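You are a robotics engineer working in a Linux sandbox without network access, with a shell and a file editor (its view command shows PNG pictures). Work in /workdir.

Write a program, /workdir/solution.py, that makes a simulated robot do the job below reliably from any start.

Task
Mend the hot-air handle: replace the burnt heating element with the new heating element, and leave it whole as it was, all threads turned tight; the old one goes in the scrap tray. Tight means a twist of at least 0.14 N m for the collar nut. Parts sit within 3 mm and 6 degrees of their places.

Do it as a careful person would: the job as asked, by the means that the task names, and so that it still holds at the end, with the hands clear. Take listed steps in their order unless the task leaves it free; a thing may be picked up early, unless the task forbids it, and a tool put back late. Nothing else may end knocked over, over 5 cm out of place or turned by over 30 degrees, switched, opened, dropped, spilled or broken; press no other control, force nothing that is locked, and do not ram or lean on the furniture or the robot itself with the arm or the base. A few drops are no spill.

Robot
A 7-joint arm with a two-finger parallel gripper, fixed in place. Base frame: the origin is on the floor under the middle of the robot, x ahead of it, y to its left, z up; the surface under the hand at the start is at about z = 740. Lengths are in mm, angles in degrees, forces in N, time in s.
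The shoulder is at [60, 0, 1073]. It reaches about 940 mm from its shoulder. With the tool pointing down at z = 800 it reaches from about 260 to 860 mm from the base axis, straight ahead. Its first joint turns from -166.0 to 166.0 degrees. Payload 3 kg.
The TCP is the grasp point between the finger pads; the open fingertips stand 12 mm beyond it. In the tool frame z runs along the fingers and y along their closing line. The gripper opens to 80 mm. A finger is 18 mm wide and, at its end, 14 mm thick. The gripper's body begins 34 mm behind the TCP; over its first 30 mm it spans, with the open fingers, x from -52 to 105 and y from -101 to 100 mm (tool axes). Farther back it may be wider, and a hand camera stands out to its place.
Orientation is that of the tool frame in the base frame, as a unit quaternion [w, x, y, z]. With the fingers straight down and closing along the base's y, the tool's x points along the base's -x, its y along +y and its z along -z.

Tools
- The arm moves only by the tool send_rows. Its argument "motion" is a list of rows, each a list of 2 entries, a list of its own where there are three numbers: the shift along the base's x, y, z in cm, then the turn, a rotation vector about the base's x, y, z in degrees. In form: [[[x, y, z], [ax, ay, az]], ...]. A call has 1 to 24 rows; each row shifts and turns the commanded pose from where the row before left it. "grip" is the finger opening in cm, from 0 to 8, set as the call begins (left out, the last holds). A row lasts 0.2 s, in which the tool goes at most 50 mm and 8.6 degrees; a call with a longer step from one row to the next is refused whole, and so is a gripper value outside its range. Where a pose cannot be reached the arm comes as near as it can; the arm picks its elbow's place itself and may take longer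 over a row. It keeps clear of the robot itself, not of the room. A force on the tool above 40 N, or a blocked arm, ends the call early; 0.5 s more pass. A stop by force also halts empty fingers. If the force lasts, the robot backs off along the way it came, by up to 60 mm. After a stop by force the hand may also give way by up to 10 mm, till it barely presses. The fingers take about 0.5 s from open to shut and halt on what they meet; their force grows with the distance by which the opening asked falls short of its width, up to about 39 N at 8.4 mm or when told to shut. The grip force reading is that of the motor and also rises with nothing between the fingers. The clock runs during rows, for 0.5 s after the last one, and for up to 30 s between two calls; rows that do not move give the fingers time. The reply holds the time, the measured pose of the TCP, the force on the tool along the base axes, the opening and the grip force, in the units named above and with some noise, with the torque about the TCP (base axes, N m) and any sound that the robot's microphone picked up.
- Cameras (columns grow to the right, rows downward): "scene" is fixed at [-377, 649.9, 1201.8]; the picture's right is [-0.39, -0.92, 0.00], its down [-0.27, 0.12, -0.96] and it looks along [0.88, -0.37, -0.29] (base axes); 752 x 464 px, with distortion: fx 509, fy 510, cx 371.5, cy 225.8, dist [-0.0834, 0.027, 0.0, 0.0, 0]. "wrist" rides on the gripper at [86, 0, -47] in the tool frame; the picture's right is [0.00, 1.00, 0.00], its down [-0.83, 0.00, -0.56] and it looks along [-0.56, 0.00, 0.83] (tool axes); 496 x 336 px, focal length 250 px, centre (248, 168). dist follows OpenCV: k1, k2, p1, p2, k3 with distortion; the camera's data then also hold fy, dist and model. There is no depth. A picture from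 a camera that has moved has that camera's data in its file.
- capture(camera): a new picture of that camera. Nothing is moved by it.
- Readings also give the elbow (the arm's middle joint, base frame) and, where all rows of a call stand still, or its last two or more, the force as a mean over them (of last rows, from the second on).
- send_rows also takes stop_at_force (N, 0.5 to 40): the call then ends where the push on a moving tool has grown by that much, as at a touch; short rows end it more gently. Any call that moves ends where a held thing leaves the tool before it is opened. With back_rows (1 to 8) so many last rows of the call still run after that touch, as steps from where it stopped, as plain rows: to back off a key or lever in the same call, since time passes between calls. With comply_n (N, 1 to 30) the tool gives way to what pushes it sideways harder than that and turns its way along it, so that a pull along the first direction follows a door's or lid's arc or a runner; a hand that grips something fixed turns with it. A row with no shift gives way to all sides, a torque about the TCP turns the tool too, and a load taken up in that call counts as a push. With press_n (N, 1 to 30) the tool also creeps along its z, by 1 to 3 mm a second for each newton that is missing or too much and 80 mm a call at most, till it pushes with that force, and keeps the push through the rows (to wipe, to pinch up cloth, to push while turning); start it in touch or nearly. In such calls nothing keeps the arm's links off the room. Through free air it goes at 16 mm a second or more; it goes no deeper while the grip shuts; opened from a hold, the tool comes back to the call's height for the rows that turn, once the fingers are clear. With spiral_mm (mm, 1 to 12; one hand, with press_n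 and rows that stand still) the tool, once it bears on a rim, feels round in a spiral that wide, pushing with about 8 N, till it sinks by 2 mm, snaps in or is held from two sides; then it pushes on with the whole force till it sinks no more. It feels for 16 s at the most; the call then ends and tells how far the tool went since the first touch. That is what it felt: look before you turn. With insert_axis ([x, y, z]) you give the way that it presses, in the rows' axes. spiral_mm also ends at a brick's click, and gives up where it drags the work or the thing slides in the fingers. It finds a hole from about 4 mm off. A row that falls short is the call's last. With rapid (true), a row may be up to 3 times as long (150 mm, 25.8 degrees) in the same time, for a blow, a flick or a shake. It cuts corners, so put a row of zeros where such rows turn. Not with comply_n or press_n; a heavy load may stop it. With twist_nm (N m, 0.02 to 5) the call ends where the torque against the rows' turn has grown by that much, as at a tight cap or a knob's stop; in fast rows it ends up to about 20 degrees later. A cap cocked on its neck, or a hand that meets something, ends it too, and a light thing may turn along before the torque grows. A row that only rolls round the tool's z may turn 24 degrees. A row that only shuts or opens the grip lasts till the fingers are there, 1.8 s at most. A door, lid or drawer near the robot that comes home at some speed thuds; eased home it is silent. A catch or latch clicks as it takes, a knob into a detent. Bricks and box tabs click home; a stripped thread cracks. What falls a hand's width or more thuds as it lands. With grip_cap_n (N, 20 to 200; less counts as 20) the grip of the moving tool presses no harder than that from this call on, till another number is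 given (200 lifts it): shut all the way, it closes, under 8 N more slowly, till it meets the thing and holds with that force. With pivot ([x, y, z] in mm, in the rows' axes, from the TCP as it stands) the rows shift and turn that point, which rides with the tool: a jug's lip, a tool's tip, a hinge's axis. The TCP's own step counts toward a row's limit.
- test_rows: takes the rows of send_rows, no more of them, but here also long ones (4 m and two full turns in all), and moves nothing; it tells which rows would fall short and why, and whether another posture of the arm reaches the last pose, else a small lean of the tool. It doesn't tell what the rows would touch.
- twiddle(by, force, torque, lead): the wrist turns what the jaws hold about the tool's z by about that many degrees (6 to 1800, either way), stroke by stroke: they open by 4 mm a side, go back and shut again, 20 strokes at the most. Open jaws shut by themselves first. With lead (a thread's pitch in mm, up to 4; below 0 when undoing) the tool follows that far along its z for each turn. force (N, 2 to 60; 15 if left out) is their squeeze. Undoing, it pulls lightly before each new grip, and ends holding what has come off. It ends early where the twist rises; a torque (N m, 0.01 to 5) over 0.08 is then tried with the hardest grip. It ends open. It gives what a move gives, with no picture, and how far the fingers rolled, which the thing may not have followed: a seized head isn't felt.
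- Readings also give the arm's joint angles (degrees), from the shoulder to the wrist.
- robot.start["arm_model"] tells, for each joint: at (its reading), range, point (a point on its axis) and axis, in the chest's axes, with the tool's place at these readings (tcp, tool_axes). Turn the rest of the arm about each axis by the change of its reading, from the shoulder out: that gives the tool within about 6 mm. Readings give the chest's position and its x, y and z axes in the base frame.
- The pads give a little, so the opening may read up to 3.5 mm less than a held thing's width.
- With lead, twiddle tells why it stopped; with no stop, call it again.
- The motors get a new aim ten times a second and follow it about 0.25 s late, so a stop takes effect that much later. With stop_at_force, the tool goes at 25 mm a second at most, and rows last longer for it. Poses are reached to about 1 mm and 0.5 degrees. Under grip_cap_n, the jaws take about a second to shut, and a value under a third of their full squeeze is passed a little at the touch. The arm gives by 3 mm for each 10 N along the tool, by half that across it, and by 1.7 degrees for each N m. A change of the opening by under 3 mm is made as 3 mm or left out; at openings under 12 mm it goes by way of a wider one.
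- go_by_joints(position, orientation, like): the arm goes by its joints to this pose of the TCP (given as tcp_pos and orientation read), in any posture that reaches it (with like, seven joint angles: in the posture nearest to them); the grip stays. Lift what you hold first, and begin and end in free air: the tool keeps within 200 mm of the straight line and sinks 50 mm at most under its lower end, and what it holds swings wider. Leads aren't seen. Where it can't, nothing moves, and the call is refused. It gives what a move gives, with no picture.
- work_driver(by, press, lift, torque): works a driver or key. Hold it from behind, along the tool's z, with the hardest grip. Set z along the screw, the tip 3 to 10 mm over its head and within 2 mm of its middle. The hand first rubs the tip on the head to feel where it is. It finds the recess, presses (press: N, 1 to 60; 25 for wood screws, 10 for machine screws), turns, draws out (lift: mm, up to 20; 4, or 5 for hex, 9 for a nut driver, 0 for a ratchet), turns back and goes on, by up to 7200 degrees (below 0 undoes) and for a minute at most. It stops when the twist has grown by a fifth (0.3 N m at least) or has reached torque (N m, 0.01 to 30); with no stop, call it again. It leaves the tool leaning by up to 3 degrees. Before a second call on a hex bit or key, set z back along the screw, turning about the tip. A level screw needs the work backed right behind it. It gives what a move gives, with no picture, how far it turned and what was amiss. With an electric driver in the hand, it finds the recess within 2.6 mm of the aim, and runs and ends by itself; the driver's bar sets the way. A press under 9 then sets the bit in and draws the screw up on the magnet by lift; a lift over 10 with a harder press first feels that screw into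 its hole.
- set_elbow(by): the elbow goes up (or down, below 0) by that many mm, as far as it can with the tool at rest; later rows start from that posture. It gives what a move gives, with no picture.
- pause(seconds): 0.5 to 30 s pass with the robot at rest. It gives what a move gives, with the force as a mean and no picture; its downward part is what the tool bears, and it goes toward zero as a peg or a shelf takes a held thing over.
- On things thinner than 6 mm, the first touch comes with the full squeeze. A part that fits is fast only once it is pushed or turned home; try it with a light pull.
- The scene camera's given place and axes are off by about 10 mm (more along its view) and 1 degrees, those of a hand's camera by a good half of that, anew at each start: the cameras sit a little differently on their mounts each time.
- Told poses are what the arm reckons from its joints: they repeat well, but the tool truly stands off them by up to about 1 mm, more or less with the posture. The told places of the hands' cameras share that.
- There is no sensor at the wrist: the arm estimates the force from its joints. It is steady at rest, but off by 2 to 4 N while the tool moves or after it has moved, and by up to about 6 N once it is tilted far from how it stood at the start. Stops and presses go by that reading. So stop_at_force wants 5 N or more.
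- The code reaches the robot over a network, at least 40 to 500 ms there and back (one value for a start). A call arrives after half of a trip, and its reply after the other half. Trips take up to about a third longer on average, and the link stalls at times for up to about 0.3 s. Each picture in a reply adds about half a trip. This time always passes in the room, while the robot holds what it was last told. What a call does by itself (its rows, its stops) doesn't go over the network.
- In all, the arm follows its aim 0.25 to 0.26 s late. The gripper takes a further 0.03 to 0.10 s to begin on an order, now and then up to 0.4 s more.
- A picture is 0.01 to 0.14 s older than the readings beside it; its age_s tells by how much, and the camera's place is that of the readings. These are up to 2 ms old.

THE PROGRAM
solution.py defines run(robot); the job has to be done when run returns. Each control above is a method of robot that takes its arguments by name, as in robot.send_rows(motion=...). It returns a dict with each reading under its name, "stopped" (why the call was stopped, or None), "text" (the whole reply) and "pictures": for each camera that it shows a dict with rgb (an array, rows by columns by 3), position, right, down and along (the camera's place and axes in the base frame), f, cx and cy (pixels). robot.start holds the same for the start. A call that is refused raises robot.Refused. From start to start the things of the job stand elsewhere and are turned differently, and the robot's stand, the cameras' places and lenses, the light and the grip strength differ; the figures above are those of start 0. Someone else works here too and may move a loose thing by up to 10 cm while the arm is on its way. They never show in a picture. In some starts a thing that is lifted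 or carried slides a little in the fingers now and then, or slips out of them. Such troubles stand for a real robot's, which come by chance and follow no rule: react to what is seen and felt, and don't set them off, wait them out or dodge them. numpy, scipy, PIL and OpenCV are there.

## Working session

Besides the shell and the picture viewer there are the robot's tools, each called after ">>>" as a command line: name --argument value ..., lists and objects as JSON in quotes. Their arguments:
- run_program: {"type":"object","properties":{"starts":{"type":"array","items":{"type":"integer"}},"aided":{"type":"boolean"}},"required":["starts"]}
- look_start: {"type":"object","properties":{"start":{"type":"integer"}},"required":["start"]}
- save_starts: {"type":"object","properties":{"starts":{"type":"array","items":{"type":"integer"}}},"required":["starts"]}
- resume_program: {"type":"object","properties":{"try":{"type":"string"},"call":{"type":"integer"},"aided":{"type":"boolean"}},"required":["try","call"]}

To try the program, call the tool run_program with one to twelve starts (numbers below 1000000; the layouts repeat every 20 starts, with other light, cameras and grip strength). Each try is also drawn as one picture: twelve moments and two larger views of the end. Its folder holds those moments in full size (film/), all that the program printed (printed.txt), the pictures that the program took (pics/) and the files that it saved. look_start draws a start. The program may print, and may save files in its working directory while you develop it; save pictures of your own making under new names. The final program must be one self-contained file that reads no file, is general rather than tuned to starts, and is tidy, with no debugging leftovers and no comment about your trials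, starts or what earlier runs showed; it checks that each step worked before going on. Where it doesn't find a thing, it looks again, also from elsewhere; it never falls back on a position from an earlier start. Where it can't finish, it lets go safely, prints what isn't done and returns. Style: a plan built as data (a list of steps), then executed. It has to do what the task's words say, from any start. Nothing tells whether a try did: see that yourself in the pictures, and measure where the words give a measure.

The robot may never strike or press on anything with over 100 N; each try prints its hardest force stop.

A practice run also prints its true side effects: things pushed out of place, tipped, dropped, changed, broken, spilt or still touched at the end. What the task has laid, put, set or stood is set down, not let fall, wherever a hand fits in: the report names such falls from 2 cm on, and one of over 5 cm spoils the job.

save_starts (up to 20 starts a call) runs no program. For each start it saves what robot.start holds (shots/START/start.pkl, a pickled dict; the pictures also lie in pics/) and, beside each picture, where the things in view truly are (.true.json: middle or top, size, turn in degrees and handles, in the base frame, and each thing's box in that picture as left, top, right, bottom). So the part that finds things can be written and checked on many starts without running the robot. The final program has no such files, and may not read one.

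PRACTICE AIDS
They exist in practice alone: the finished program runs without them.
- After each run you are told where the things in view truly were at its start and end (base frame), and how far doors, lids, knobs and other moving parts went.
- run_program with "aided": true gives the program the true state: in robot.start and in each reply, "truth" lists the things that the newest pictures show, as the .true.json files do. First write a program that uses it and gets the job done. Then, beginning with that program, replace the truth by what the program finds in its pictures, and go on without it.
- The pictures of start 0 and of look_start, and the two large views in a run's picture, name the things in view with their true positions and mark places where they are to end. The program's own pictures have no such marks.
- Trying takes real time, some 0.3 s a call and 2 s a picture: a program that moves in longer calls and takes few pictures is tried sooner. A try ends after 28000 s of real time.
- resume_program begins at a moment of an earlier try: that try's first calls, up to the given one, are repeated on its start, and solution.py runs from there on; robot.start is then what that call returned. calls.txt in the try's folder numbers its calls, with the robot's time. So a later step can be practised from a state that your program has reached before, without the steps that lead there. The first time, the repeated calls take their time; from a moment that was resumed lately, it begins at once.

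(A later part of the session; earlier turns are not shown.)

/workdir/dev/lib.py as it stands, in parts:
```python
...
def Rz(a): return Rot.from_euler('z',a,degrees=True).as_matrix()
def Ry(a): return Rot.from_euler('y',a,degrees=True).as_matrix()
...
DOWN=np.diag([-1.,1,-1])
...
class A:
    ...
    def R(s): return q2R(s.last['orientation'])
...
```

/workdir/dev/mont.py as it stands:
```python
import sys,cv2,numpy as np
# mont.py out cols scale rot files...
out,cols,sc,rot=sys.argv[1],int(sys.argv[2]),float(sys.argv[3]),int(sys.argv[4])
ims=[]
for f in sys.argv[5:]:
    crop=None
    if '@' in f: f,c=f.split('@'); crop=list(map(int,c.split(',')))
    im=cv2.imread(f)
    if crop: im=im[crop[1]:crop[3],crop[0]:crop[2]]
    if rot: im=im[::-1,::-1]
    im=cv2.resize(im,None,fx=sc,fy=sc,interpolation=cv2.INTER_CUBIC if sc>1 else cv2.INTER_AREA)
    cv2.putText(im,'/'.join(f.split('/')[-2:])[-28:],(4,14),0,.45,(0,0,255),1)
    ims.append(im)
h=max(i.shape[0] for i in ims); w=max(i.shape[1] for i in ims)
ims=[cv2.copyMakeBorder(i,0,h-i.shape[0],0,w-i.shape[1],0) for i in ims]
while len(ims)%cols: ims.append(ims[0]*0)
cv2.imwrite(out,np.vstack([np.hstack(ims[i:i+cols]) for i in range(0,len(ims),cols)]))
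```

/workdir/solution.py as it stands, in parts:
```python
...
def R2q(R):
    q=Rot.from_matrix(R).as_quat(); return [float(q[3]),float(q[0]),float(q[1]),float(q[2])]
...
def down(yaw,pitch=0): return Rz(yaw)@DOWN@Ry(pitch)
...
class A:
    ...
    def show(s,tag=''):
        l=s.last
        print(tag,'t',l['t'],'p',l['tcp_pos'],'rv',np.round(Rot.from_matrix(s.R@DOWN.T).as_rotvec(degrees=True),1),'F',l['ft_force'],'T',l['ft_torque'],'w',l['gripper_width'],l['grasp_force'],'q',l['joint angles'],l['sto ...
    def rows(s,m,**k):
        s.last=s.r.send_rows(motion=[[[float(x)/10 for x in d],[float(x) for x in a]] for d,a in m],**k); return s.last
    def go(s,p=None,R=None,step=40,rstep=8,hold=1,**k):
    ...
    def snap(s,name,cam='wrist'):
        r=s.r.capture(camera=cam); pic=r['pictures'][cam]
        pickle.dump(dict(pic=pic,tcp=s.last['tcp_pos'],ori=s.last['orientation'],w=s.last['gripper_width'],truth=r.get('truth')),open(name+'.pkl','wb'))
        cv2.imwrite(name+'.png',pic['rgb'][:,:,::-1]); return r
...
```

View /workdir/dev/v.png

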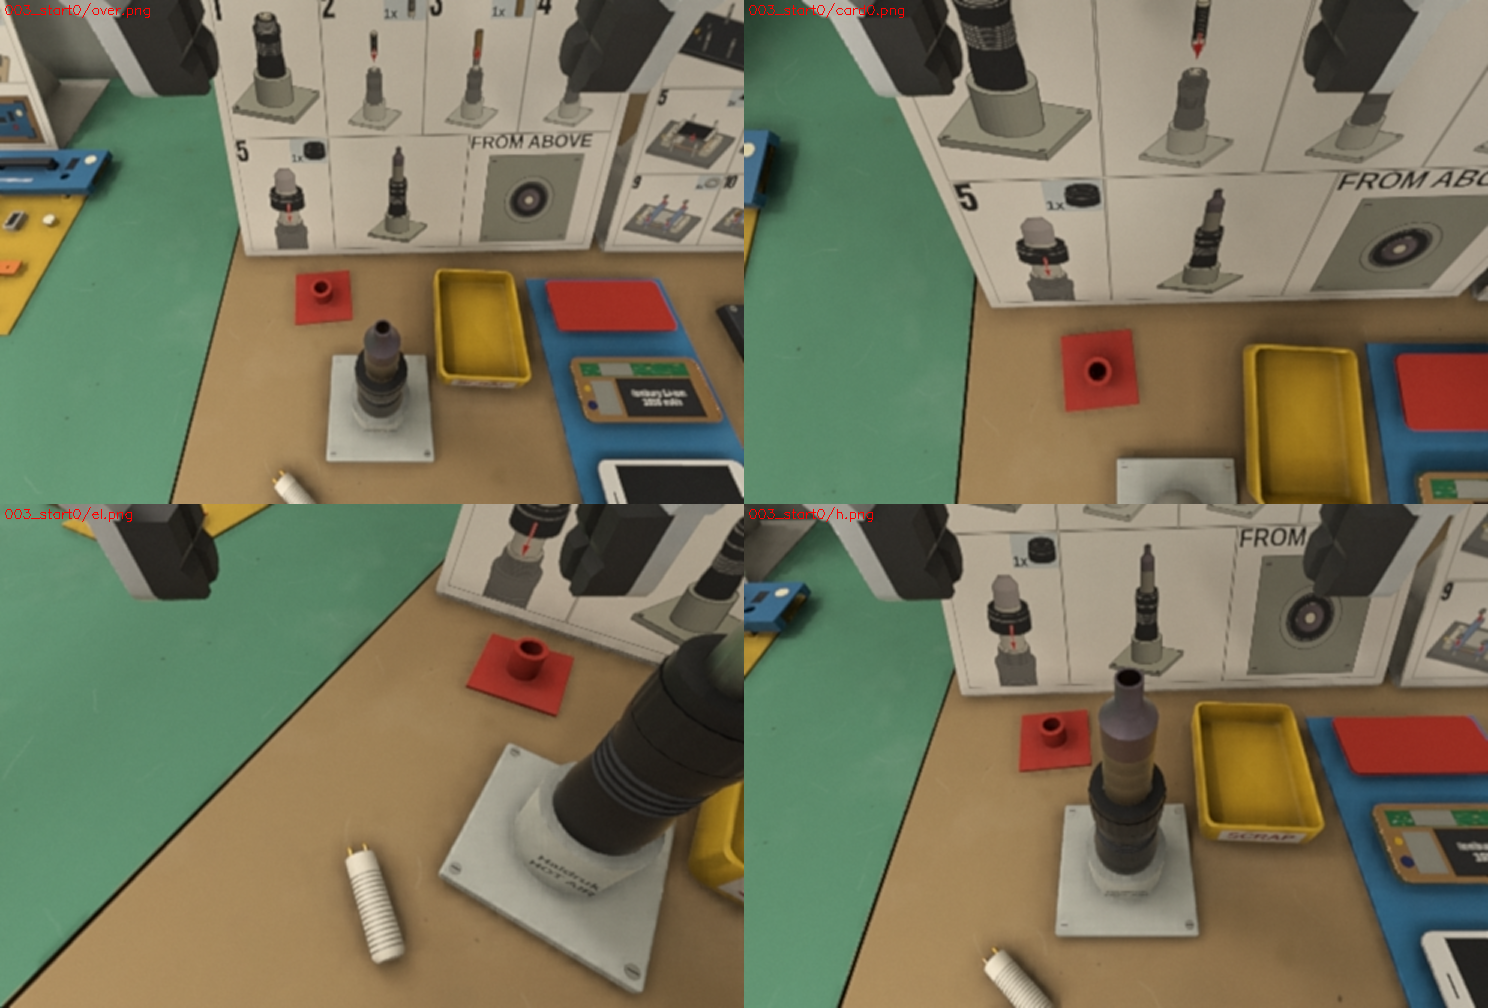

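```bash
cd /workdir; python3 -c "
import pickle,glob
T={}
for f in glob.glob('runs/003_start0/*.pkl'):
    d=pickle.load(open(f,'rb'))
    for t in d['truth'] or []:
        T[(t['name'],tuple(t.get('centre',t.get('top'))))]=t
for k,t in T.items():
    t.pop('box',None); print(t)
import numpy as np
for s in range(20):
    d=pickle.load(open(f'shots/{s}/start.pkl','rb'))
    p=d['pictures']['wrist']
    from scipy.spatial.transform import Rotation as Rot
    q=d['orientation']; R=Rot.from_quat([q[1],q[2],q[3],q[0]]).as_matrix()
    print(s,d['orientation'],d['joint angles'],np.round(R.T@(p['position']-np.array(d['tcp_pos'])),1),np.round(R.T@p['along'],3),p['f'],p['cx'],p['cy'],p['rgb'].shape,p.get('dist'),d['chest position'],d['pictures']['scene']['f'])
"
python3 -c "
import pickle,cv2
for s in (2,10,15): 
    d=pickle.load(open(f'/workdir/shots/{s}/start.pkl','rb')); cv2.imwrite(f'/workdir/dev/s{s}.png',d['pictures']['scene']['rgb'][:,:,::-1])
"
python3 dev/mont.py dev/v.png 3 2.2 0 dev/s2.png@300,0,520,200 dev/s10.png@430,20,680,240 dev/s15.png@370,10,640,230
```

```text
{'name': 'steel barrel', 'centre': [327.0, 426.0, 896.0], 'size': [27.0, 27.0, 76.0], 'yaw': -45.0, 'tilt': 0, 'foot_top_z': [858.0, 934.0]}
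{'name': 'new heating element', 'centre': [224.0, 421.0, 747.0], 'size': [15.0, 15.0, 55.0], 'yaw': 5.0, 'tilt': 90, 'foot_top_z': [740.0, 755.0]}
{'name': 'collar nut', 'centre': [327.0, 426.0, 856.0], 'size': [38.0, 38.0, 19.0], 'yaw': -45.0, 'tilt': 0, 'foot_top_z': [846.0, 866.0]}
{'name': 'scrap', 'top': [454.0, 408.0, 744.0], 'size': [79.0, 114.0], 'yaw': -48.0}
{'name': 'leaflet', 'centre': [552.0, 586.0, 873.0], 'size': [420.0, 193.0, 265.0], 'yaw': -44.0, 'tilt': 0, 'foot_top_z': [740.0, 1005.0]}
{'name': 'parts mat', 'centre': [365.0, 554.0, 752.0], 'size': [64.0, 64.0, 24.0], 'yaw': -39.0, 'tilt': 0, 'foot_top_z': [740.0, 764.0]}
{'name': 'scrap tray', 'centre': [454.0, 408.0, 754.0], 'size': [85.0, 120.0, 28.0], 'yaw': -48.0, 'tilt': 0, 'foot_top_z': [740.0, 768.0]}
{'name': 'red silicone pad', 'centre': [575.0, 320.0, 753.0], 'size': [124.0, 59.0, 4.0], 'yaw': -45.0, 'tilt': 0, 'foot_top_z': [751.0, 755.0]}
{'name': 'open smartphone', 'centre': [512.0, 257.0, 754.0], 'size': [124.0, 59.0, 7.0], 'yaw': -45.0, 'tilt': 0, 'foot_top_z': [751.0, 758.0]}
{'name': 'washer', 'centre': [346.0, 181.0, 752.0], 'size': [18.0, 17.0, 2.0], 'yaw': -45.0, 'tilt': 0, 'foot_top_z': [751.0, 753.0]}
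{'name': 'washer', 'centre': [376.0, 151.0, 752.0], 'size': [18.0, 17.0, 2.0], 'yaw': -45.0, 'tilt': 0, 'foot_top_z': [751.0, 753.0]}
{'name': 'new screen', 'centre': [449.0, 194.0, 752.0], 'size': [124.0, 59.0, 2.0], 'yaw': -45.0, 'tilt': 0, 'foot_top_z': [751.0, 753.0]}
{'name': 'parts mat', 'centre': [486.0, 231.0, 745.0], 'size': [156.0, 330.0, 11.0], 'yaw': -45.0, 'tilt': 0, 'foot_top_z': [740.0, 751.0]}
{'name': 'washer', 'centre': [406.0, 122.0, 752.0], 'size': [18.0, 17.0, 2.0], 'yaw': -45.0, 'tilt': 0, 'foot_top_z': [751.0, 753.0]}
{'name': 'washer', 'centre': [436.0, 92.0, 752.0], 'size': [18.0, 17.0, 2.0], 'yaw': -45.0, 'tilt': 0, 'foot_top_z': [751.0, 753.0]}
0 [0.0, 0.0, 1.0, -0.001] [25.0, -28.7, 3.4, 129.1, 1.6, 79.6, 27.7] [ 86.8  -0.5 -49.2] [-0.562 -0.001  0.827] 250.2 248.0 168.0 (336, 496, 3) None [-0.3, -0.1, 1073.1] 509.0
1 [-0.001, -0.001, 1.0, -0.001] [33.4, -12.4, 1.0, 117.5, 0.2, 75.0, 34.2] [ 86.8  -0.3 -49.1] [-0.564  0.001  0.826] 250.2 248.0 168.0 (336, 496, 3) None [-0.0, 0.0, 1073.2] 548.6
2 [-0.001, 0.0, 1.0, -0.001] [46.4, -12.8, 1.8, 116.7, 0.4, 76.2, 48.1] [ 86.8  -0.5 -49. ] [-0.562  0.001  0.827] 250.2 248.0 168.0 (336, 496, 3) None [-0.1, -0.1, 1073.2] 581.4
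3 [0.0, -0.001, 1.0, 0.0] [20.2, -43.2, -0.3, 145.0, -0.2, 78.3, 19.9] [ 86.7  -0.5 -49. ] [-0.563 -0.002  0.827] 250.2 248.0 168.0 (336, 496, 3) None [-0.1, 0.0, 1073.0] 525.3
4 [-0.001, -0.001, 1.0, 0.0] [35.5, -16.4, 54.1, 117.3, 13.9, 72.9, 84.3] [ 86.6  -0.  -49.1] [-0.563 -0.     0.826] 250.2 248.0 168.0 (336, 496, 3) None [0.1, -0.1, 1073.0] 582.3
5 [0.0, 0.0, 1.0, 0.0] [17.5, -12.3, 1.5, 114.6, 0.3, 77.8, 18.9] [ 86.7  -0.3 -49.7] [-0.562 -0.     0.827] 250.2 248.0 168.0 (336, 496, 3) None [-0.1, 0.1, 1073.0] 584.3
6 [0.0, 0.0, 1.0, 0.0] [50.4, -26.5, 2.2, 125.7, 1.0, 80.8, 52.3] [ 87.   -0.4 -49.2] [-0.561 -0.     0.828] 250.2 248.0 168.0 (336, 496, 3) None [0.1, 0.1, 1073.2] 552.3
7 [0.0, 0.0, 1.0, 0.0] [44.1, -38.4, 2.5, 134.7, 1.6, 83.7, 45.8] [ 86.8  -0.5 -49.1] [-0.562 -0.     0.828] 250.2 248.0 168.0 (336, 496, 3) None [0.0, -0.2, 1073.1] 584.3
8 [0.0, 0.001, 1.0, 0.001] [-30.1, -28.1, -2.2, 131.3, -1.0, 76.8, -31.7] [ 86.6  -0.4 -49.3] [-0.561 -0.001  0.828] 250.2 248.0 168.0 (336, 496, 3) None [-0.1, -0.3, 1073.0] 584.3
9 [0.0, 0.0, 1.0, 0.0] [60.1, -8.6, 30.7, 118.6, 4.7, 68.9, 88.8] [ 86.6  -0.5 -49.3] [-0.562 -0.     0.827] 250.2 248.0 168.0 (336, 496, 3) None [0.1, 0.0, 1073.1] 576.6
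10 [0.0, -0.001, 1.0, -0.001] [24.2, -33.7, 2.6, 141.6, 1.5, 72.1, 25.9] [ 87.   -0.5 -49. ] [-0.562  0.001  0.827] 250.2 248.0 168.0 (336, 496, 3) None [-0.1, -0.0, 1073.1] 584.3
11 [0.001, -0.003, 1.0, 0.0] [74.5, -13.7, 0.3, 121.8, 0.0, 71.9, 74.6] [ 86.9  -0.5 -49.5] [-0.562 -0.001  0.827] 250.2 248.0 168.0 (336, 496, 3) None [0.1, -0.1, 1073.2] 584.0
12 [0.0, 0.0, 1.0, 0.0] [50.7, -16.3, 42.2, 125.8, 11.9, 66.8, 87.1] [ 86.9  -0.5 -49.1] [-0.562  0.     0.827] 250.2 248.0 168.0 (336, 496, 3) None [-0.1, -0.2, 1073.1] 583.7
13 [0.0, 0.0, 1.0, 0.0] [68.0, -38.5, -6.2, 133.0, -3.9, 85.3, 63.4] [ 86.9  -0.7 -49.3] [-0.563  0.001  0.827] 250.2 248.0 168.0 (336, 496, 3) None [0.2, 0.1, 1073.1] 547.2
14 [0.001, 0.0, 1.0, 0.001] [12.5, -37.8, 2.3, 140.2, 1.5, 77.5, 14.0] [ 86.8  -0.4 -49.5] [-0.563 -0.003  0.826] 250.2 248.0 168.0 (336, 496, 3) None [0.0, -0.1, 1073.0] 584.3
15 [0.001, 0.002, 1.0, 0.0] [9.0, -25.4, -42.1, 128.2, -17.6, 71.9, -24.6] [ 86.8  -0.5 -49.4] [-0.564  0.001  0.826] 250.2 248.0 168.0 (336, 496, 3) None [0.1, 0.1, 1073.0] 584.3
16 [-0.001, 0.0, 1.0, 0.0] [1.5, -19.4, -29.6, 126.0, -10.0, 71.4, -23.4] [ 86.9  -0.2 -48.9] [-0.562 -0.001  0.827] 250.2 248.0 168.0 (336, 496, 3) None [-0.0, -0.0, 1073.0] 514.0
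17 [0.001, 0.001, 1.0, 0.001] [37.3, -12.8, 1.2, 114.4, 0.3, 78.3, 38.5] [ 86.5  -0.5 -49.3] [-0.561 -0.     0.828] 250.2 248.0 168.0 (336, 496, 3) None [0.1, 0.0, 1073.1] 555.3
18 [0.0, -0.001, 1.0, 0.0] [76.0, -33.1, 2.8, 133.5, 1.6, 79.5, 78.0] [ 86.6  -0.6 -49.2] [-0.562  0.001  0.827] 250.2 248.0 168.0 (336, 496, 3) None [-0.1, 0.0, 1073.0] 584.3
19 [0.0, 0.0, 1.0, 0.0] [72.8, -29.5, 2.1, 137.9, 1.1, 71.5, 74.4] [ 86.6  -0.7 -49.3] [-0.561 -0.001  0.828] 250.2 248.0 168.0 (336, 496, 3) None [-0.0, 0.1, 1072.9] 509.7
```

View /workdir/dev/v.png

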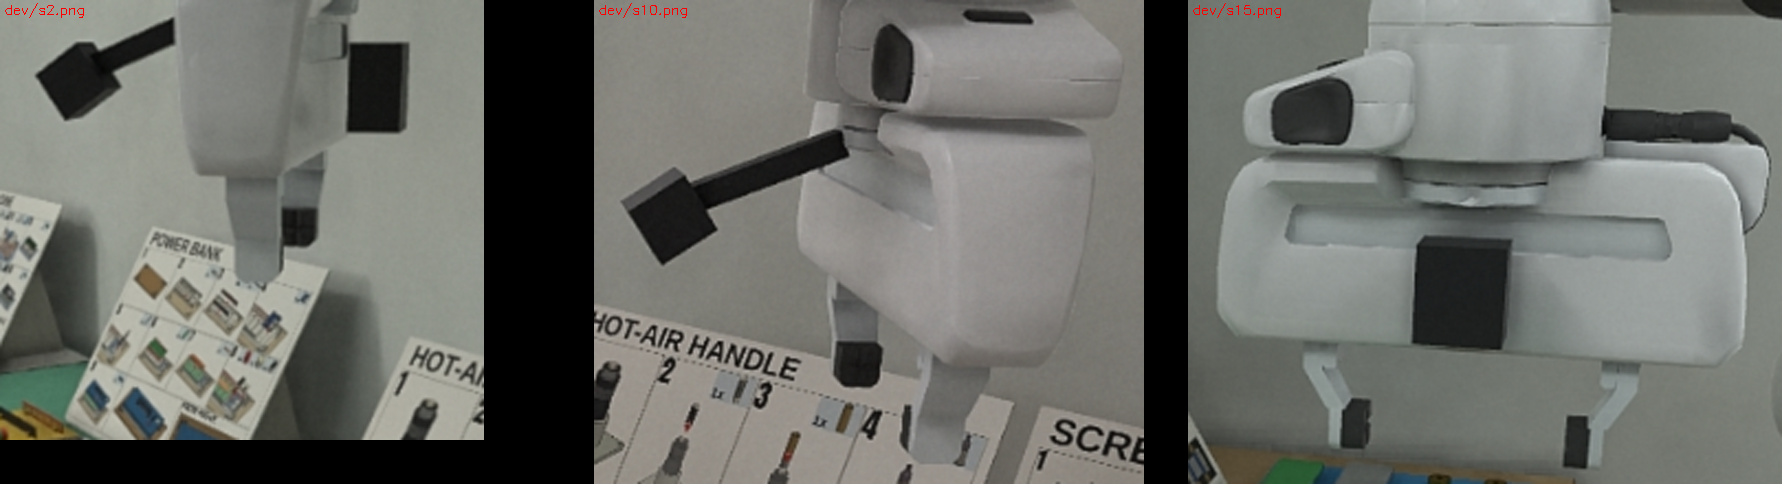

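```bash
cd /workdir; cat > dev/kin.py <<'EOF'
class Kin:
    def __init__(s,start):
        m=start['arm_model']; s.at=np.array(m['at']); s.rng=np.array(m['range'])
        C=np.array(start['chest axes']).T; o=np.array(start['chest position'])
        s.pt=np.array(m['point'])@C.T+o; s.ax=np.array(m['axis'])@C.T; s.ax/=np.linalg.norm(s.ax,axis=1)[:,None]
        s.tcp=C@np.array(m['tcp'])+o; s.R=Rot.from_matrix(C@np.array(m['tool_axes']).T).as_matrix()
        s.K=[np.array([[0,-a[2],a[1]],[a[2],0,-a[0]],[-a[1],a[0],0]]) for a in s.ax]; s.K2=[k@k for k in s.K]
    def fk(s,q):
        R=np.eye(3); t=np.zeros(3); P=np.empty((7,3)); W=np.empty((7,3)); d=np.radians(q-s.at); I=np.eye(3)
        sn=np.sin(d); cs=1-np.cos(d)
        for i in range(7):
            P[i]=R@s.pt[i]+t; W[i]=R@s.ax[i]
            R=R@(I+sn[i]*s.K[i]+cs[i]*s.K2[i]); t=P[i]-R@s.pt[i]
        return R@s.tcp+t,R@s.R,P,W
    def ik(s,p,R,q0,it=60,margin=3,center=0.0):
        q=np.array(q0,float); lo=s.rng[:,0]+margin; hi=s.rng[:,1]-margin
        for k in range(it):
            tp,tR,P,W=s.fk(q)
            e=np.r_[(p-tp)/300,Rot.from_matrix(R@tR.T).as_rotvec()]
            J=np.vstack([np.cross(W,tp-P).T/300,W.T])
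            Jp=J.T@np.linalg.inv(J@J.T+1e-4*np.eye(6))
            g=(np.exp((lo-q)/10)-np.exp((q-hi)/10))*center*(k<it-12)
            dq=np.degrees(Jp@e)+(np.eye(7)-Jp@J)@g
            m=np.abs(dq).max()
            q=np.clip(q+dq*min(1,15/max(m,1e-9)),lo,hi)
            if m<0.02: break
        tp,tR,P,W=s.fk(q)
        ok=np.linalg.norm(p-tp)<1 and Rot.from_matrix(R@tR.T).magnitude()<0.01
        return q,ok
def tilted(az,th,camup=False):
    R=Rz(az)@Ry(-th)@DOWN
    return R@Rz(180) if camup else R
EOF
cat dev/lib.py dev/kin.py > dev/k.py
cat > dev/t1.py <<'EOF'
from k import *
st=pickle.load(open('../shots/0/start.pkl','rb')); K=Kin(st)
rng=np.random.default_rng(0)
np.set_printoptions(linewidth=200,suppress=True)
for r in (511,717):
  for th in (60,):
    print('r',r,'th',th)
    for az in range(-20,181,20):
        p=np.array([r,0,858.]); R=tilted(az,th); sols=[]
        for k in range(25):
            q0=rng.uniform([-80,0,-80,60,-150,0,-150],[80,80,80,160,150,150,100])
            q,ok=K.ik(p,R,q0,center=10)
            if ok:
                P=K.fk(q)[2]
                sols.append((P[3][2],np.round(q),np.round(P[3]),np.round(P[5])))
        sols.sort(key=lambda s:-s[0])
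        print(az,len(sols),*(sols[0][1:] if sols else []))
EOF
cd dev; python3 t1.py
```

```text
r 511 th 60
-20 13 [ -16.    8.   21.  155. -147.   46. -194.] [ 182.   -5. 1376.] [ 376.   27. 1036.]
0 0
20 16 [  -8.    7.    3.  155.  148.   44. -169.] [ 181.  -14. 1376.] [ 378.  -31. 1036.]
40 19 [  -8.    9.   -4.  152.  118.   50. -161.] [ 191.  -23. 1371.] [ 387.  -66. 1033.]
60 18 [ -10.   13.   -7.  146.   92.   59. -156.] [ 209.  -35. 1361.] [ 410. -103. 1031.]
80 16 [ -24.   18.    5.  138.   68.   65. -153.] [ 226.  -65. 1347.] [ 448. -131. 1030.]
100 15 [ -22.   24.    4.  127.   51.   75. -153.] [ 251.  -71. 1328.] [ 497. -145. 1030.]
120 13 [  -4.   31.  -13.  116.   42.   89. -161.] [ 288.  -33. 1304.] [ 555. -134. 1033.]
140 15 [  -2.   35.  -11.  107.   29.   97. -166.] [ 309.  -22. 1283.] [ 602. -104. 1036.]
160 15 [  -7.   38.    1.  100.   12.  100. -170.] [ 319.  -30. 1270.] [ 634.  -61. 1037.]
180 14 [  -1.   40.    1.   98.   -1.  103. -179.] [ 325.   -4. 1264.] [ 646.   -1. 1038.]
r 717 th 60
-20 17 [  25.   34.  -25.  113. -143.   23. -190.] [ 290.   71. 1294.] [ 584.   32. 1037.]
0 8 [  61.   57.  -60.  117.  161.   33. -116.] [ 260.  219. 1210.] [557.  79. 995.]
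20 11 [  -7.   31.    5.  115.  141.   29. -159.] [ 291.  -19. 1303.] [ 576.  -17. 1032.]
40 19 [  -5.   32.   -1.  115.  111.   42. -143.] [ 295.  -22. 1299.] [ 573.  -52. 1023.]
60 18 [ -11.   36.    1.  109.   86.   55. -138.] [ 306.  -46. 1282.] [ 592.  -98. 1018.]
80 17 [  -8.   42.   -6.   97.   71.   73. -137.] [ 329.  -47. 1251.] [ 632. -135. 1017.]
100 15 [ -13.   51.   -2.   80.   54.   87. -137.] [ 350.  -68. 1206.] [ 683. -155. 1017.]
120 16 [ -12.   65.   -1.   54.   42.  106. -139.] [ 373.  -70. 1131.] [ 740. -156. 1019.]
140 0
160 0
180 0
```

```bash
cd /workdir; cat > dev/e2.py <<'EOF'
Z=np.array([0,0,1.])
def run(robot):
    a=A(robot); K=Kin(robot.start)
    H=np.array([327,426,740.]); rad=np.degrees(np.arctan2(H[1],H[0]-60))
    a.go(H+Z*350,down(45)); a.show()
    N=H+Z*120
    R=tilted(rad+60,60); p=N-R[:,2]*90+Z*20
    q,ok=K.ik(p+Z*150,R,[rad-10,13,0,146,92,59,-156],center=10); print(q,ok)
    a.last=robot.go_by_joints(position=list(p+Z*150),orientation=R2q(R),like=list(q)); a.show('gbj'); print(a.last['text'])
    a.go(p,R,grip=6); a.show(); a.snap('pre'); a.snap('pre_s','scene')
    a.go(N-R[:,2]*30,R,step=15,stop_at_force=8); a.show(); a.snap('pre2')
    a.go(N,R,step=10,stop_at_force=8); a.show(); print(a.last['text']); a.snap('at'); a.snap('at_s','scene')
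    for az in (20,60,120,60):
        a.go(N,tilted(rad+az,60),rstep=6); a.show(az); a.snap(f'az{az}'); a.snap(f'az{az}_s','scene')
    a.go(N,tilted(rad+20,60),rstep=6); a.show()
    a.rows([((0,0,0),(0,0,0))]*4); a.show('still')
    a.rows([((0,0,0),(0,0,0))]*6,grip=0,grip_cap_n=20); a.show('closed'); print(a.last['text'])
    for i in range(10):
        a.rows([((0,0,0),(0,0,1))]*2+[((0,0,0),(0,0,0))]*2); a.show('turn')
    for i in range(4):
        a.rows([((0,0,0),(0,0,4))]*5+[((0,0,0),(0,0,0))]*2); a.show('turn')
    a.snap('turned')
    a.rows([((0,0,0),(0,0,0))]*4,grip=6); a.show('open')
EOF
cat dev/k.py dev/e2.py > solution.py
```

```text
(no output)
```

>>> run_program --starts '[0]' --aided true

```text
start 0: the program ran to its end; ended at 60 s after 41 calls; force stops 0; side effects: none; picture: runs/004_start0/film.png
truly, at the start (base frame, mm): steel barrel middle [327.0, 426.0, 896.0], turned -45.0 degrees; new heating element middle [224.0, 421.0, 747.0], turned 5.0 degrees; collar nut middle [327.0, 426.0, 856.0], turned -45.0 degrees; scrap top [454.0, 408.0, 744.0], turned -48.0 degrees; new screen middle [449.0, 194.0, 752.0], turned -45.0 degrees; washer middle [376.0, 151.0, 752.0], turned -45.0 degrees; washer middle [346.0, 181.0, 752.0], turned -45.0 degrees; washer middle [406.0, 122.0, 752.0], turned -45.0 degrees
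truly, at the end (base frame, mm): steel barrel middle [327.0, 426.0, 896.0], turned -45.0 degrees; new heating element middle [224.0, 421.0, 747.0], turned 5.0 degrees; collar nut middle [327.0, 426.0, 856.0], turned 44.0 degrees; scrap tray middle [454.0, 408.0, 754.0], turned -48.0 degrees; parts mat middle [365.0, 554.0, 752.0], turned -39.0 degrees; washer middle [346.0, 181.0, 752.0], turned -45.0 degrees; leaflet middle [552.0, 586.0, 873.0], turned -44.0 degrees; open smartphone middle [512.0, 257.0, 754.0], turned -45.0 degrees; parts mat middle [486.0, 231.0, 745.0], turned -45.0 degrees; new screen middle [449.0, 194.0, 752.0], turned -45.0 degrees; red silicone pad middle [575.0, 320.0, 753.0], turned -45.0 degrees; washer middle [376.0, 151.0, 752.0], turned -45.0 degrees; washer middle [406.0, 122.0, 752.0], turned -45.0 degrees; washer middle [436.0, 92.0, 752.0], turned -45.0 degrees; end fence middle [500.0, 68.0, 750.0], turned 135.0 degrees
0, 1.0, 0.0], [0.0, 0.0, 1.0]]
turn t 35.4 p [327.2, 425.7, 860.3] rv [ 41.3 -50.1  71.4] F [-1.3, 0.3, 2.8] T [0.03, 0.23, -0.47] w 37.2 18.5 q [48.0, 12.7, 5.1, 145.5, 145.0, 40.7, -167.0] None
turn t 36.9 p [327.2, 425.7, 860.4] rv [ 42.3 -49.5  73.5] F [-0.3, 0.2, 2.6] T [0.02, 0.24, -0.29] w 37.2 18.2 q [47.5, 12.8, 5.0, 145.4, 141.5, 41.3, -165.8] None
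turn t 38.4 p [327.2, 426.0, 860.3] rv [ 43.3 -48.9  75.1] F [0.0, 0.2, 2.7] T [0.01, 0.27, -0.36] w 37.2 18.4 q [47.2, 13.0, 4.9, 145.2, 138.8, 41.8, -164.8] None
turn t 39.8 p [327.2, 426.8, 860.3] rv [ 44.5 -48.5  77. ] F [0.7, 3.3, 3.0] T [-0.02, 0.24, -0.31] w 37.1 18.4 q [46.7, 13.2, 4.8, 145.0, 135.2, 42.6, -163.7] None
turn t 41.3 p [327.1, 427.3, 860.3] rv [ 45.4 -48.1  78.7] F [0.2, 2.8, 2.6] T [0.03, 0.21, -0.28] w 36.9 16.6 q [46.4, 13.4, 4.7, 144.8, 132.7, 43.2, -163.0] None
turn t 43.3 p [327.0, 427.9, 860.1] rv [ 46.5 -47.3  80.6] F [-0.1, 4.0, 2.6] T [0.07, 0.16, -0.25] w 36.7 19.2 q [46.0, 13.7, 4.6, 144.4, 129.4, 43.8, -161.7] None
turn t 44.7 p [326.9, 427.6, 860.1] rv [ 47.5 -46.7  82.1] F [-1.3, 2.9, 2.2] T [0.2, 0.18, -0.26] w 36.7 19.5 q [45.7, 13.8, 4.5, 144.2, 126.3, 44.3, -160.6] None
turn t 46.2 p [326.8, 427.4, 860.1] rv [ 48.5 -46.1  83.9] F [-2.6, 1.3, 2.2] T [0.13, 0.19, -0.27] w 36.6 18.6 q [45.3, 14.0, 4.3, 144.0, 123.5, 45.2, -159.8] None
turn t 47.7 p [326.8, 427.3, 860.2] rv [ 49.7 -45.5  85.7] F [-2.0, 2.1, 2.7] T [0.15, 0.15, -0.21] w 36.6 19.2 q [44.9, 14.3, 4.1, 143.7, 120.7, 46.1, -159.2] None
turn t 49.1 p [326.8, 427.2, 860.3] rv [ 50.7 -45.   87.4] F [-1.8, 2.3, 3.3] T [0.06, 0.14, -0.26] w 36.6 18.4 q [44.6, 14.6, 3.9, 143.4, 117.8, 47.0, -158.4] None
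turn t 51.2 p [326.3, 426.8, 860.3] rv [ 61.  -36.8 105.2] F [-1.4, 1.8, 3.7] T [0.18, 0.13, 0.13] w 36.6 18.1 q [44.4, 18.2, -0.8, 137.7, 91.1, 57.0, -152.1] None
turn t 53.2 p [326.0, 426.5, 860.6] rv [ 70.8 -27.4 122.1] F [0.0, 0.2, 4.4] T [0.3, 0.0, -0.1] w 36.4 18.1 q [43.1, 23.4, -2.0, 128.8, 70.2, 67.5, -150.1] None
turn t 55.3 p [325.8, 426.0, 860.6] rv [ 80.3 -15.7 138.5] F [-1.8, -2.4, 1.2] T [0.69, 0.16, -0.07] w 36.4 18.4 q [42.8, 29.6, -1.8, 117.5, 53.0, 78.7, -150.8] None
turn t 57.4 p [325.7, 425.6, 860.7] rv [ 89.5  -1.6 154.2] F [-1.9, -3.5, 3.9] T [0.73, -0.01, -0.18] w 36.4 18.3 q [45.0, 36.1, -2.0, 105.3, 39.0, 90.2, -154.3] None
open t 59.7 p [325.7, 425.6, 860.7] rv [ 89.5  -1.8 154.2] F [2.1, -2.6, 1.2] T [0.63, 0.05, -0.16] w 60.4 0.1 q [45.0, 36.0, -1.9, 105.4, 39.0, 90.1, -154.3] None
```

```bash
cd /workdir; d=runs/004_start0; grep -v -e chest -e elbow -e 'joint angles' $d/printed.txt | head -48 | cut -c1-220; python3 dev/mont.py dev/v.png 3 1 0 $d/pre.png $d/at.png $d/turned.png $d/az20_s.png@150,120,646,456 $d/az60_s.png@150,120,646,456 $d/az120_s.png@150,120,646,456
```

```text
 t 2.2 p [326.3, 426.4, 1090.1] rv [-0.2  0.1 45. ] F [-0.9, -0.7, 1.5] T [0.07, -0.02, -0.15] w 80.1 0.1 q [39.7, -8.8, 17.6, 125.3, 2.9, 63.3, 10.8] None
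[  40.0883892   -12.4834354    -8.70506656  141.54053549   66.1826505
   67.87866067 -123.54356447] True
gbj t 6.2 p [363.4, 356.6, 1075.4] rv [ 61.  -36.3 105.1] F [2.1, -0.3, 2.6] T [0.18, 0.1, 0.04] w 80.1 0.0 q [39.8, -12.5, -8.6, 141.5, 66.1, 68.3, -123.4] None
t: 6.2
tcp_pos: [363.4, 356.6, 1075.4]
orientation: [-0.256, 0.741, -0.447, -0.43]
ft_force: [2.1, -0.3, 2.6]
ft_torque: [0.18, 0.1, 0.04]
gripper_width: 80.1
grasp_force: 0.0
 t 7.9 p [363.2, 357.9, 924.6] rv [ 60.6 -36.7 105.3] F [2.7, -0.5, 2.2] T [0.18, 0.17, 0.09] w 60.0 0.2 q [39.8, 6.5, -7.4, 142.6, 77.7, 62.8, -145.0] None
 t 12.2 p [339.6, 402.6, 875.2] rv [ 60.6 -36.6 105.3] F [1.8, 0.0, 3.1] T [0.14, 0.08, -0.06] w 60.0 0.0 q [42.9, 15.0, -2.9, 139.6, 87.1, 58.5, -150.5] None
 t 14.5 p [326.4, 425.9, 859.8] rv [ 60.9 -36.4 105.7] F [2.7, 0.4, 3.1] T [0.08, 0.05, 0.21] w 60.0 0.1 q [44.5, 18.2, -0.8, 137.6, 90.5, 56.7, -151.9] None
t: 14.5
tcp_pos: [326.4, 425.9, 859.8]
orientation: [-0.256, 0.744, -0.444, -0.429]
ft_force: [2.7, 0.4, 3.1]
ft_torque: [0.08, 0.05, 0.21]
gripper_width: 60.0
grasp_force: 0.1
joints allow a turn about the tool's z of: [270.0, -50.0]
20 t 17.3 p [326.8, 425.2, 860.1] rv [ 40.6 -50.   70.1] F [1.5, 0.3, 1.7] T [0.1, 0.13, -0.04] w 60.0 0.2 q [49.7, 12.5, 3.7, 145.7, 147.1, 40.4, -167.3] None
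60 t 20.1 p [327.4, 426.3, 860.0] rv [ 60.9 -36.7 105.3] F [2.0, -0.3, 3.3] T [0.16, 0.05, 0.11] w 60.0 0.1 q [43.1, 18.2, 0.5, 137.7, 90.9, 56.4, -152.1] None
120 t 23.5 p [327.9, 426.8, 860.2] rv [ 89.2  -1.4 154.1] F [2.4, -3.1, 1.1] T [0.57, 0.04, -0.28] w 60.0 0.0 q [44.4, 36.2, -1.3, 105.0, 38.6, 89.9, -153.7] None
60 t 26.9 p [326.5, 425.0, 859.5] rv [ 60.6 -36.5 105.5] F [2.8, 0.4, 2.2] T [0.19, 0.23, 0.08] w 60.0 0.2 q [43.1, 18.1, 0.6, 137.9, 90.5, 56.2, -152.0] None
 t 29.6 p [327.1, 425.5, 860.3] rv [ 40.4 -50.4  70. ] F [0.4, -0.1, 2.8] T [-0.01, 0.22, -0.23] w 60.0 0.0 q [48.3, 12.6, 5.1, 145.6, 147.7, 40.3, -168.1] None
still t 31.1 p [327.0, 425.6, 860.3] rv [ 40.5 -50.4  70.2] F [0.4, -0.1, 2.7] T [-0.01, 0.22, -0.24] w 60.0 0.0 q [48.3, 12.6, 5.1, 145.6, 147.6, 40.3, -168.0] None
closed t 34.0 p [327.1, 425.6, 860.3] rv [ 40.5 -50.4  70.2] F [0.6, -0.4, 2.8] T [-0.01, 0.21, -0.24] w 37.2 18.7 q [48.3, 12.6, 5.1, 145.6, 147.6, 40.3, -168.0] None
t: 34.0
tcp_pos: [327.1, 425.6, 860.3]
orientation: [0.391, -0.544, 0.673, 0.314]
ft_force: [0.6, -0.4, 2.8]
mean force: [0.51, -0.17, 2.8]
ft_torque: [-0.01, 0.21, -0.24]
gripper_width: 37.2
grasp_force: 18.7
joints allow a turn about the tool's z of: [330.0, -40.0]
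turn t 35.4 p [327.2, 425.7, 860.3] rv [ 41.3 -50.1  71.4] F [-1.3, 0.3, 2.8] T [0.03, 0.23, -0.47] w 37.2 18.5 q [48.0, 12.7, 5.1, 145.5, 145.0, 40.7, -167.0] None
turn t 36.9 p [327.2, 425.7, 860.4] rv [ 42.3 -49.5  73.5] F [-0.3, 0.2, 2.6] T [0.02, 0.24, -0.29] w 37.2 18.2 q [47.5, 12.8, 5.0, 145.4, 141.5, 41.3, -165.8] None
turn t 38.4 p [327.2, 426.0, 860.3] rv [ 43.3 -48.9  75.1] F [0.0, 0.2, 2.7] T [0.01, 0.27, -0.36] w 37.2 18.4 q [47.2, 13.0, 4.9, 145.2, 138.8, 41.8, -164.8] None
turn t 39.8 p [327.2, 426.8, 860.3] rv [ 44.5 -48.5  77. ] F [0.7, 3.3, 3.0] T [-0.02, 0.24, -0.31] w 37.1 18.4 q [46.7, 13.2, 4.8, 145.0, 135.2, 42.6, -163.7] None
turn t 41.3 p [327.1, 427.3, 860.3] rv [ 45.4 -48.1  78.7] F [0.2, 2.8, 2.6] T [0.03, 0.21, -0.28] w 36.9 16.6 q [46.4, 13.4, 4.7, 144.8, 132.7, 43.2, -163.0] None
turn t 43.3 p [327.0, 427.9, 860.1] rv [ 46.5 -47.3  80.6] F [-0.1, 4.0, 2.6] T [0.07, 0.16, -0.25] w 36.7 19.2 q [46.0, 13.7, 4.6, 144.4, 129.4, 43.8, -161.7] None
turn t 44.7 p [326.9, 427.6, 860.1] rv [ 47.5 -46.7  82.1] F [-1.3, 2.9, 2.2] T [0.2, 0.18, -0.26] w 36.7 19.5 q [45.7, 13.8, 4.5, 144.2, 126.3, 44.3, -160.6] None
turn t 46.2 p [326.8, 427.4, 860.1] rv [ 48.5 -46.1  83.9] F [-2.6, 1.3, 2.2] T [0.13, 0.19, -0.27] w 36.6 18.6 q [45.3, 14.0, 4.3, 144.0, 123.5, 45.2, -159.8] None
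turn t 47.7 p [326.8, 427.3, 860.2] rv [ 49.7 -45.5  85.7] F [-2.0, 2.1, 2.7] T [0.15, 0.15, -0.21] w 36.6 19.2 q [44.9, 14.3, 4.1, 143.7, 120.7, 46.1, -159.2] None
turn t 49.1 p [326.8, 427.2, 860.3] rv [ 50.7 -45.   87.4] F [-1.8, 2.3, 3.3] T [0.06, 0.14, -0.26] w 36.6 18.4 q [44.6, 14.6, 3.9, 143.4, 117.8, 47.0, -158.4] None
```

View /workdir/dev/v.png

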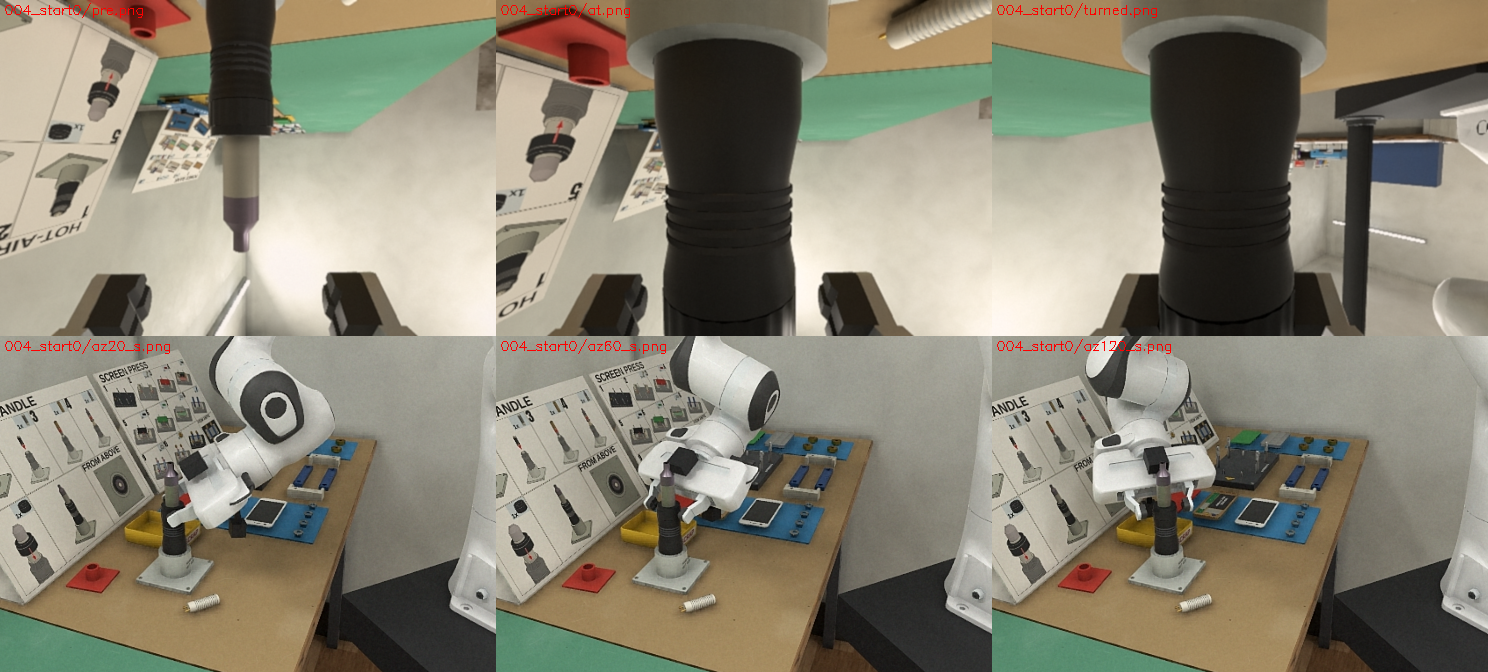

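```bash
cd /workdir; cat >> dev/lib.py <<'EOF'
Z=np.array([0,0,1.]); O=((0,0,0),(0,0,0))
class B(A):
    """tracks the commanded pose"""
    def __init__(s,robot):
        A.__init__(s,robot); s.sync()
    def sync(s): s.cp=s.p; s.cR=s.R
    def rows(s,m,**k):
        A.rows(s,m,**k)
        for d,r in m: s.cp=s.cp+np.array(d,float); s.cR=Rot.from_rotvec(r,degrees=True).as_matrix()@s.cR
        if s.last['stopped'] or 'press_n' in k or 'comply_n' in k: s.sync()
        return s.last
    def go(s,p=None,R=None,step=40,rstep=8,hold=1,**k):
        p=s.cp if p is None else np.array(p,float); R=s.cR if R is None else R
        d=p-s.cp; rv=Rot.from_matrix(R@s.cR.T).as_rotvec(degrees=True)
        n=max(1,int(np.ceil(max(np.linalg.norm(d)/step,np.linalg.norm(rv)/rstep))))
        m=[(d/n,rv/n)]*n+[O]*hold
        for i in range(0,len(m),24):
            s.rows(m[i:i+24],**k)
            if s.last['stopped']: break
        return s.last
    def fine(s,p,R=None,n=3,tol=0.2):
        R=s.cR if R is None else R
        for i in range(n):
            e=np.array(p)-s.p; rv=Rot.from_matrix(R@s.R.T).as_rotvec(degrees=True)
            if np.linalg.norm(e)<tol and np.linalg.norm(rv)<0.2: break
            s.rows([(e,rv),O])
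    def joints(s,p,R,like=None):
        k=dict(like=[float(x) for x in like]) if like is not None else {}
        s.last=s.r.go_by_joints(position=[float(x) for x in p],orientation=R2q(R),**k); s.cp=np.array(p,float); s.cR=R
    def truth(s,name=None,cam='scene',keys=('nut','barrel','element','sleeve','mica')):
        r=s.snap(name,cam) if name else s.r.capture(camera=cam)
        for t in r.get('truth') or []:
            if any(k in t['name'] for k in keys): print('    T',t['name'],t.get('centre'),t['size'],t['yaw'],t.get('tilt'),t.get('foot_top_z'))
EOF
cat dev/lib.py dev/kin.py > dev/k.py
cat > dev/e3.py <<'EOF'
def run(robot):
    a=B(robot); K=Kin(robot.start)
    H=np.array([327,426,740.]); rad=np.degrees(np.arctan2(H[1],H[0]-60))
    N=H+Z*120
    for k in range(9):
        a.go(N,tilted(rad+20,60),grip=5.5)
        a.rows([O],grip=0,grip_cap_n=30); a.show('closed')
        a.go(N+Z*0.5,tilted(rad+120,60),rstep=7); a.show('turned'); print(a.last['text'].split('\n')[-1] if 'sound' in a.last['text'] else '')
        a.rows([O]*3); f0=np.array(a.last['ft_force']); p0=a.p
        a.rows([((0,0,2.5),(0,0,0)),O,O,O]); print('  pull',np.round(a.p-p0,1),np.round(a.last['ft_force']-f0,1))
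        a.truth()
        a.rows([((0,0,-2.5),(0,0,0)),O])
        a.rows([O],grip=5.5); a.truth()
        N=N+Z*0.5
EOF
cat dev/k.py dev/e3.py > solution.py
```

```text
(no output)
```

>>> resume_program --try "004_start0" --call 41 --aided true

```text
start 0: the program ran to its end; ended at 191 s after 81 calls; force stops 0; side effects: none; picture: runs/005_start0/film.png
truly, at the start (base frame, mm): steel barrel middle [327.0, 426.0, 896.0], turned -45.0 degrees; new heating element middle [224.0, 421.0, 747.0], turned 5.0 degrees; collar nut middle [327.0, 426.0, 856.0], turned -45.0 degrees; scrap top [454.0, 408.0, 744.0], turned -48.0 degrees; new screen middle [449.0, 194.0, 752.0], turned -45.0 degrees; washer middle [376.0, 151.0, 752.0], turned -45.0 degrees; washer middle [346.0, 181.0, 752.0], turned -45.0 degrees; washer middle [406.0, 122.0, 752.0], turned -45.0 degrees
truly, at the end (base frame, mm): steel barrel middle [327.0, 426.0, 896.0], turned -45.0 degrees; new heating element middle [224.0, 421.0, 747.0], turned 5.0 degrees; collar nut middle [327.0, 426.0, 860.0], turned -137.0 degrees; scrap tray middle [454.0, 408.0, 754.0], turned -48.0 degrees; parts mat middle [365.0, 554.0, 752.0], turned -39.0 degrees; washer middle [346.0, 181.0, 752.0], turned -45.0 degrees; leaflet middle [552.0, 586.0, 873.0], turned -44.0 degrees; open smartphone middle [512.0, 257.0, 754.0], turned -45.0 degrees; parts mat middle [486.0, 231.0, 745.0], turned -45.0 degrees; new screen middle [449.0, 194.0, 752.0], turned -45.0 degrees; red silicone pad middle [575.0, 320.0, 753.0], turned -45.0 degrees; washer middle [376.0, 151.0, 752.0], turned -45.0 degrees; washer middle [406.0, 122.0, 752.0], turned -45.0 degrees; washer middle [436.0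, 92.0, 752.0], turned -45.0 degrees; end fence middle [500.0, 68.0, 750.0], turned 135.0 degrees
, 39.2, -169.3] None
turned t 156.3 p [326.3, 425.5, 860.9] rv [ 89.1  -1.4 154.7] F [-1.7, -5.3, 3.2] T [0.7, 0.17, -0.1] w 37.1 26.2 q [37.6, 36.0, 6.4, 105.8, 35.0, 87.7, -151.7] None

  pull [0. 0. 0.] [ 1.1  1.3 -6.1]
    T steel barrel [327.0, 426.0, 896.0] [27.0, 27.0, 76.0] -45.0 0 [858.0, 934.0]
    T new heating element [224.0, 421.0, 747.0] [15.0, 15.0, 55.0] 5.0 90 [740.0, 755.0]
    T collar nut [327.0, 426.0, 859.0] [38.0, 38.0, 19.0] 23.0 0 [850.0, 869.0]
    T steel barrel [327.0, 426.0, 896.0] [27.0, 27.0, 76.0] -45.0 0 [858.0, 934.0]
    T new heating element [224.0, 421.0, 747.0] [15.0, 15.0, 55.0] 5.0 90 [740.0, 755.0]
    T collar nut [327.0, 426.0, 859.0] [38.0, 38.0, 19.0] 24.0 0 [850.0, 869.0]
closed t 167.1 p [327.2, 426.2, 860.3] rv [ 40.5 -50.1  70.7] F [-2.5, -1.5, 3.3] T [-0.01, 0.26, -0.15] w 37.1 27.1 q [37.7, 13.2, 15.3, 145.1, 146.6, 38.8, -169.7] None
turned t 170.9 p [326.9, 425.7, 860.6] rv [ 89.5  -1.3 154.6] F [-0.3, -3.1, 3.2] T [0.61, 0.03, 0.0] w 37.1 26.6 q [35.9, 36.4, 8.3, 105.5, 34.0, 87.5, -151.2] None

  pull [-0.1  0.   0. ] [ 1.7  0.6 -7.5]
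    T steel barrel [327.0, 426.0, 896.0] [27.0, 27.0, 76.0] -45.0 0 [858.0, 934.0]
    T new heating element [224.0, 421.0, 747.0] [15.0, 15.0, 55.0] 5.0 90 [740.0, 755.0]
    T collar nut [327.0, 426.0, 860.0] [38.0, 38.0, 19.0] 124.0 0 [850.0, 869.0]
    T steel barrel [327.0, 426.0, 896.0] [27.0, 27.0, 76.0] -45.0 0 [858.0, 934.0]
    T new heating element [224.0, 421.0, 747.0] [15.0, 15.0, 55.0] 5.0 90 [740.0, 755.0]
    T collar nut [327.0, 426.0, 860.0] [38.0, 38.0, 19.0] 123.0 0 [850.0, 869.0]
closed t 181.7 p [327.1, 426.1, 860.8] rv [ 40.8 -50.1  70.7] F [-1.6, -0.5, 2.7] T [0.0, 0.33, -0.03] w 36.6 27.4 q [35.6, 13.2, 17.3, 145.1, 146.6, 38.7, -170.0] None
turned t 185.5 p [327.0, 425.6, 861.0] rv [ 89.2  -1.1 154.9] F [-1.3, -5.2, 3.8] T [0.59, 0.04, -0.19] w 36.6 27.7 q [34.3, 36.4, 10.2, 105.6, 33.0, 87.0, -150.5] None

  pull [0.  0.  0.1] [  2.2   1.1 -10.9]
    T steel barrel [327.0, 426.0, 896.0] [27.0, 27.0, 76.0] -45.0 0 [858.0, 934.0]
    T new heating element [224.0, 421.0, 747.0] [15.0, 15.0, 55.0] 5.0 90 [740.0, 755.0]
    T collar nut [327.0, 426.0, 860.0] [38.0, 38.0, 19.0] -137.0 0 [851.0, 870.0]
    T steel barrel [327.0, 426.0, 896.0] [27.0, 27.0, 76.0] -45.0 0 [858.0, 934.0]
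    T new heating element [224.0, 421.0, 747.0] [15.0, 15.0, 55.0] 5.0 90 [740.0, 755.0]
    T collar nut [327.0, 426.0, 860.0] [38.0, 38.0, 19.0] -137.0 0 [851.0, 870.0]
```

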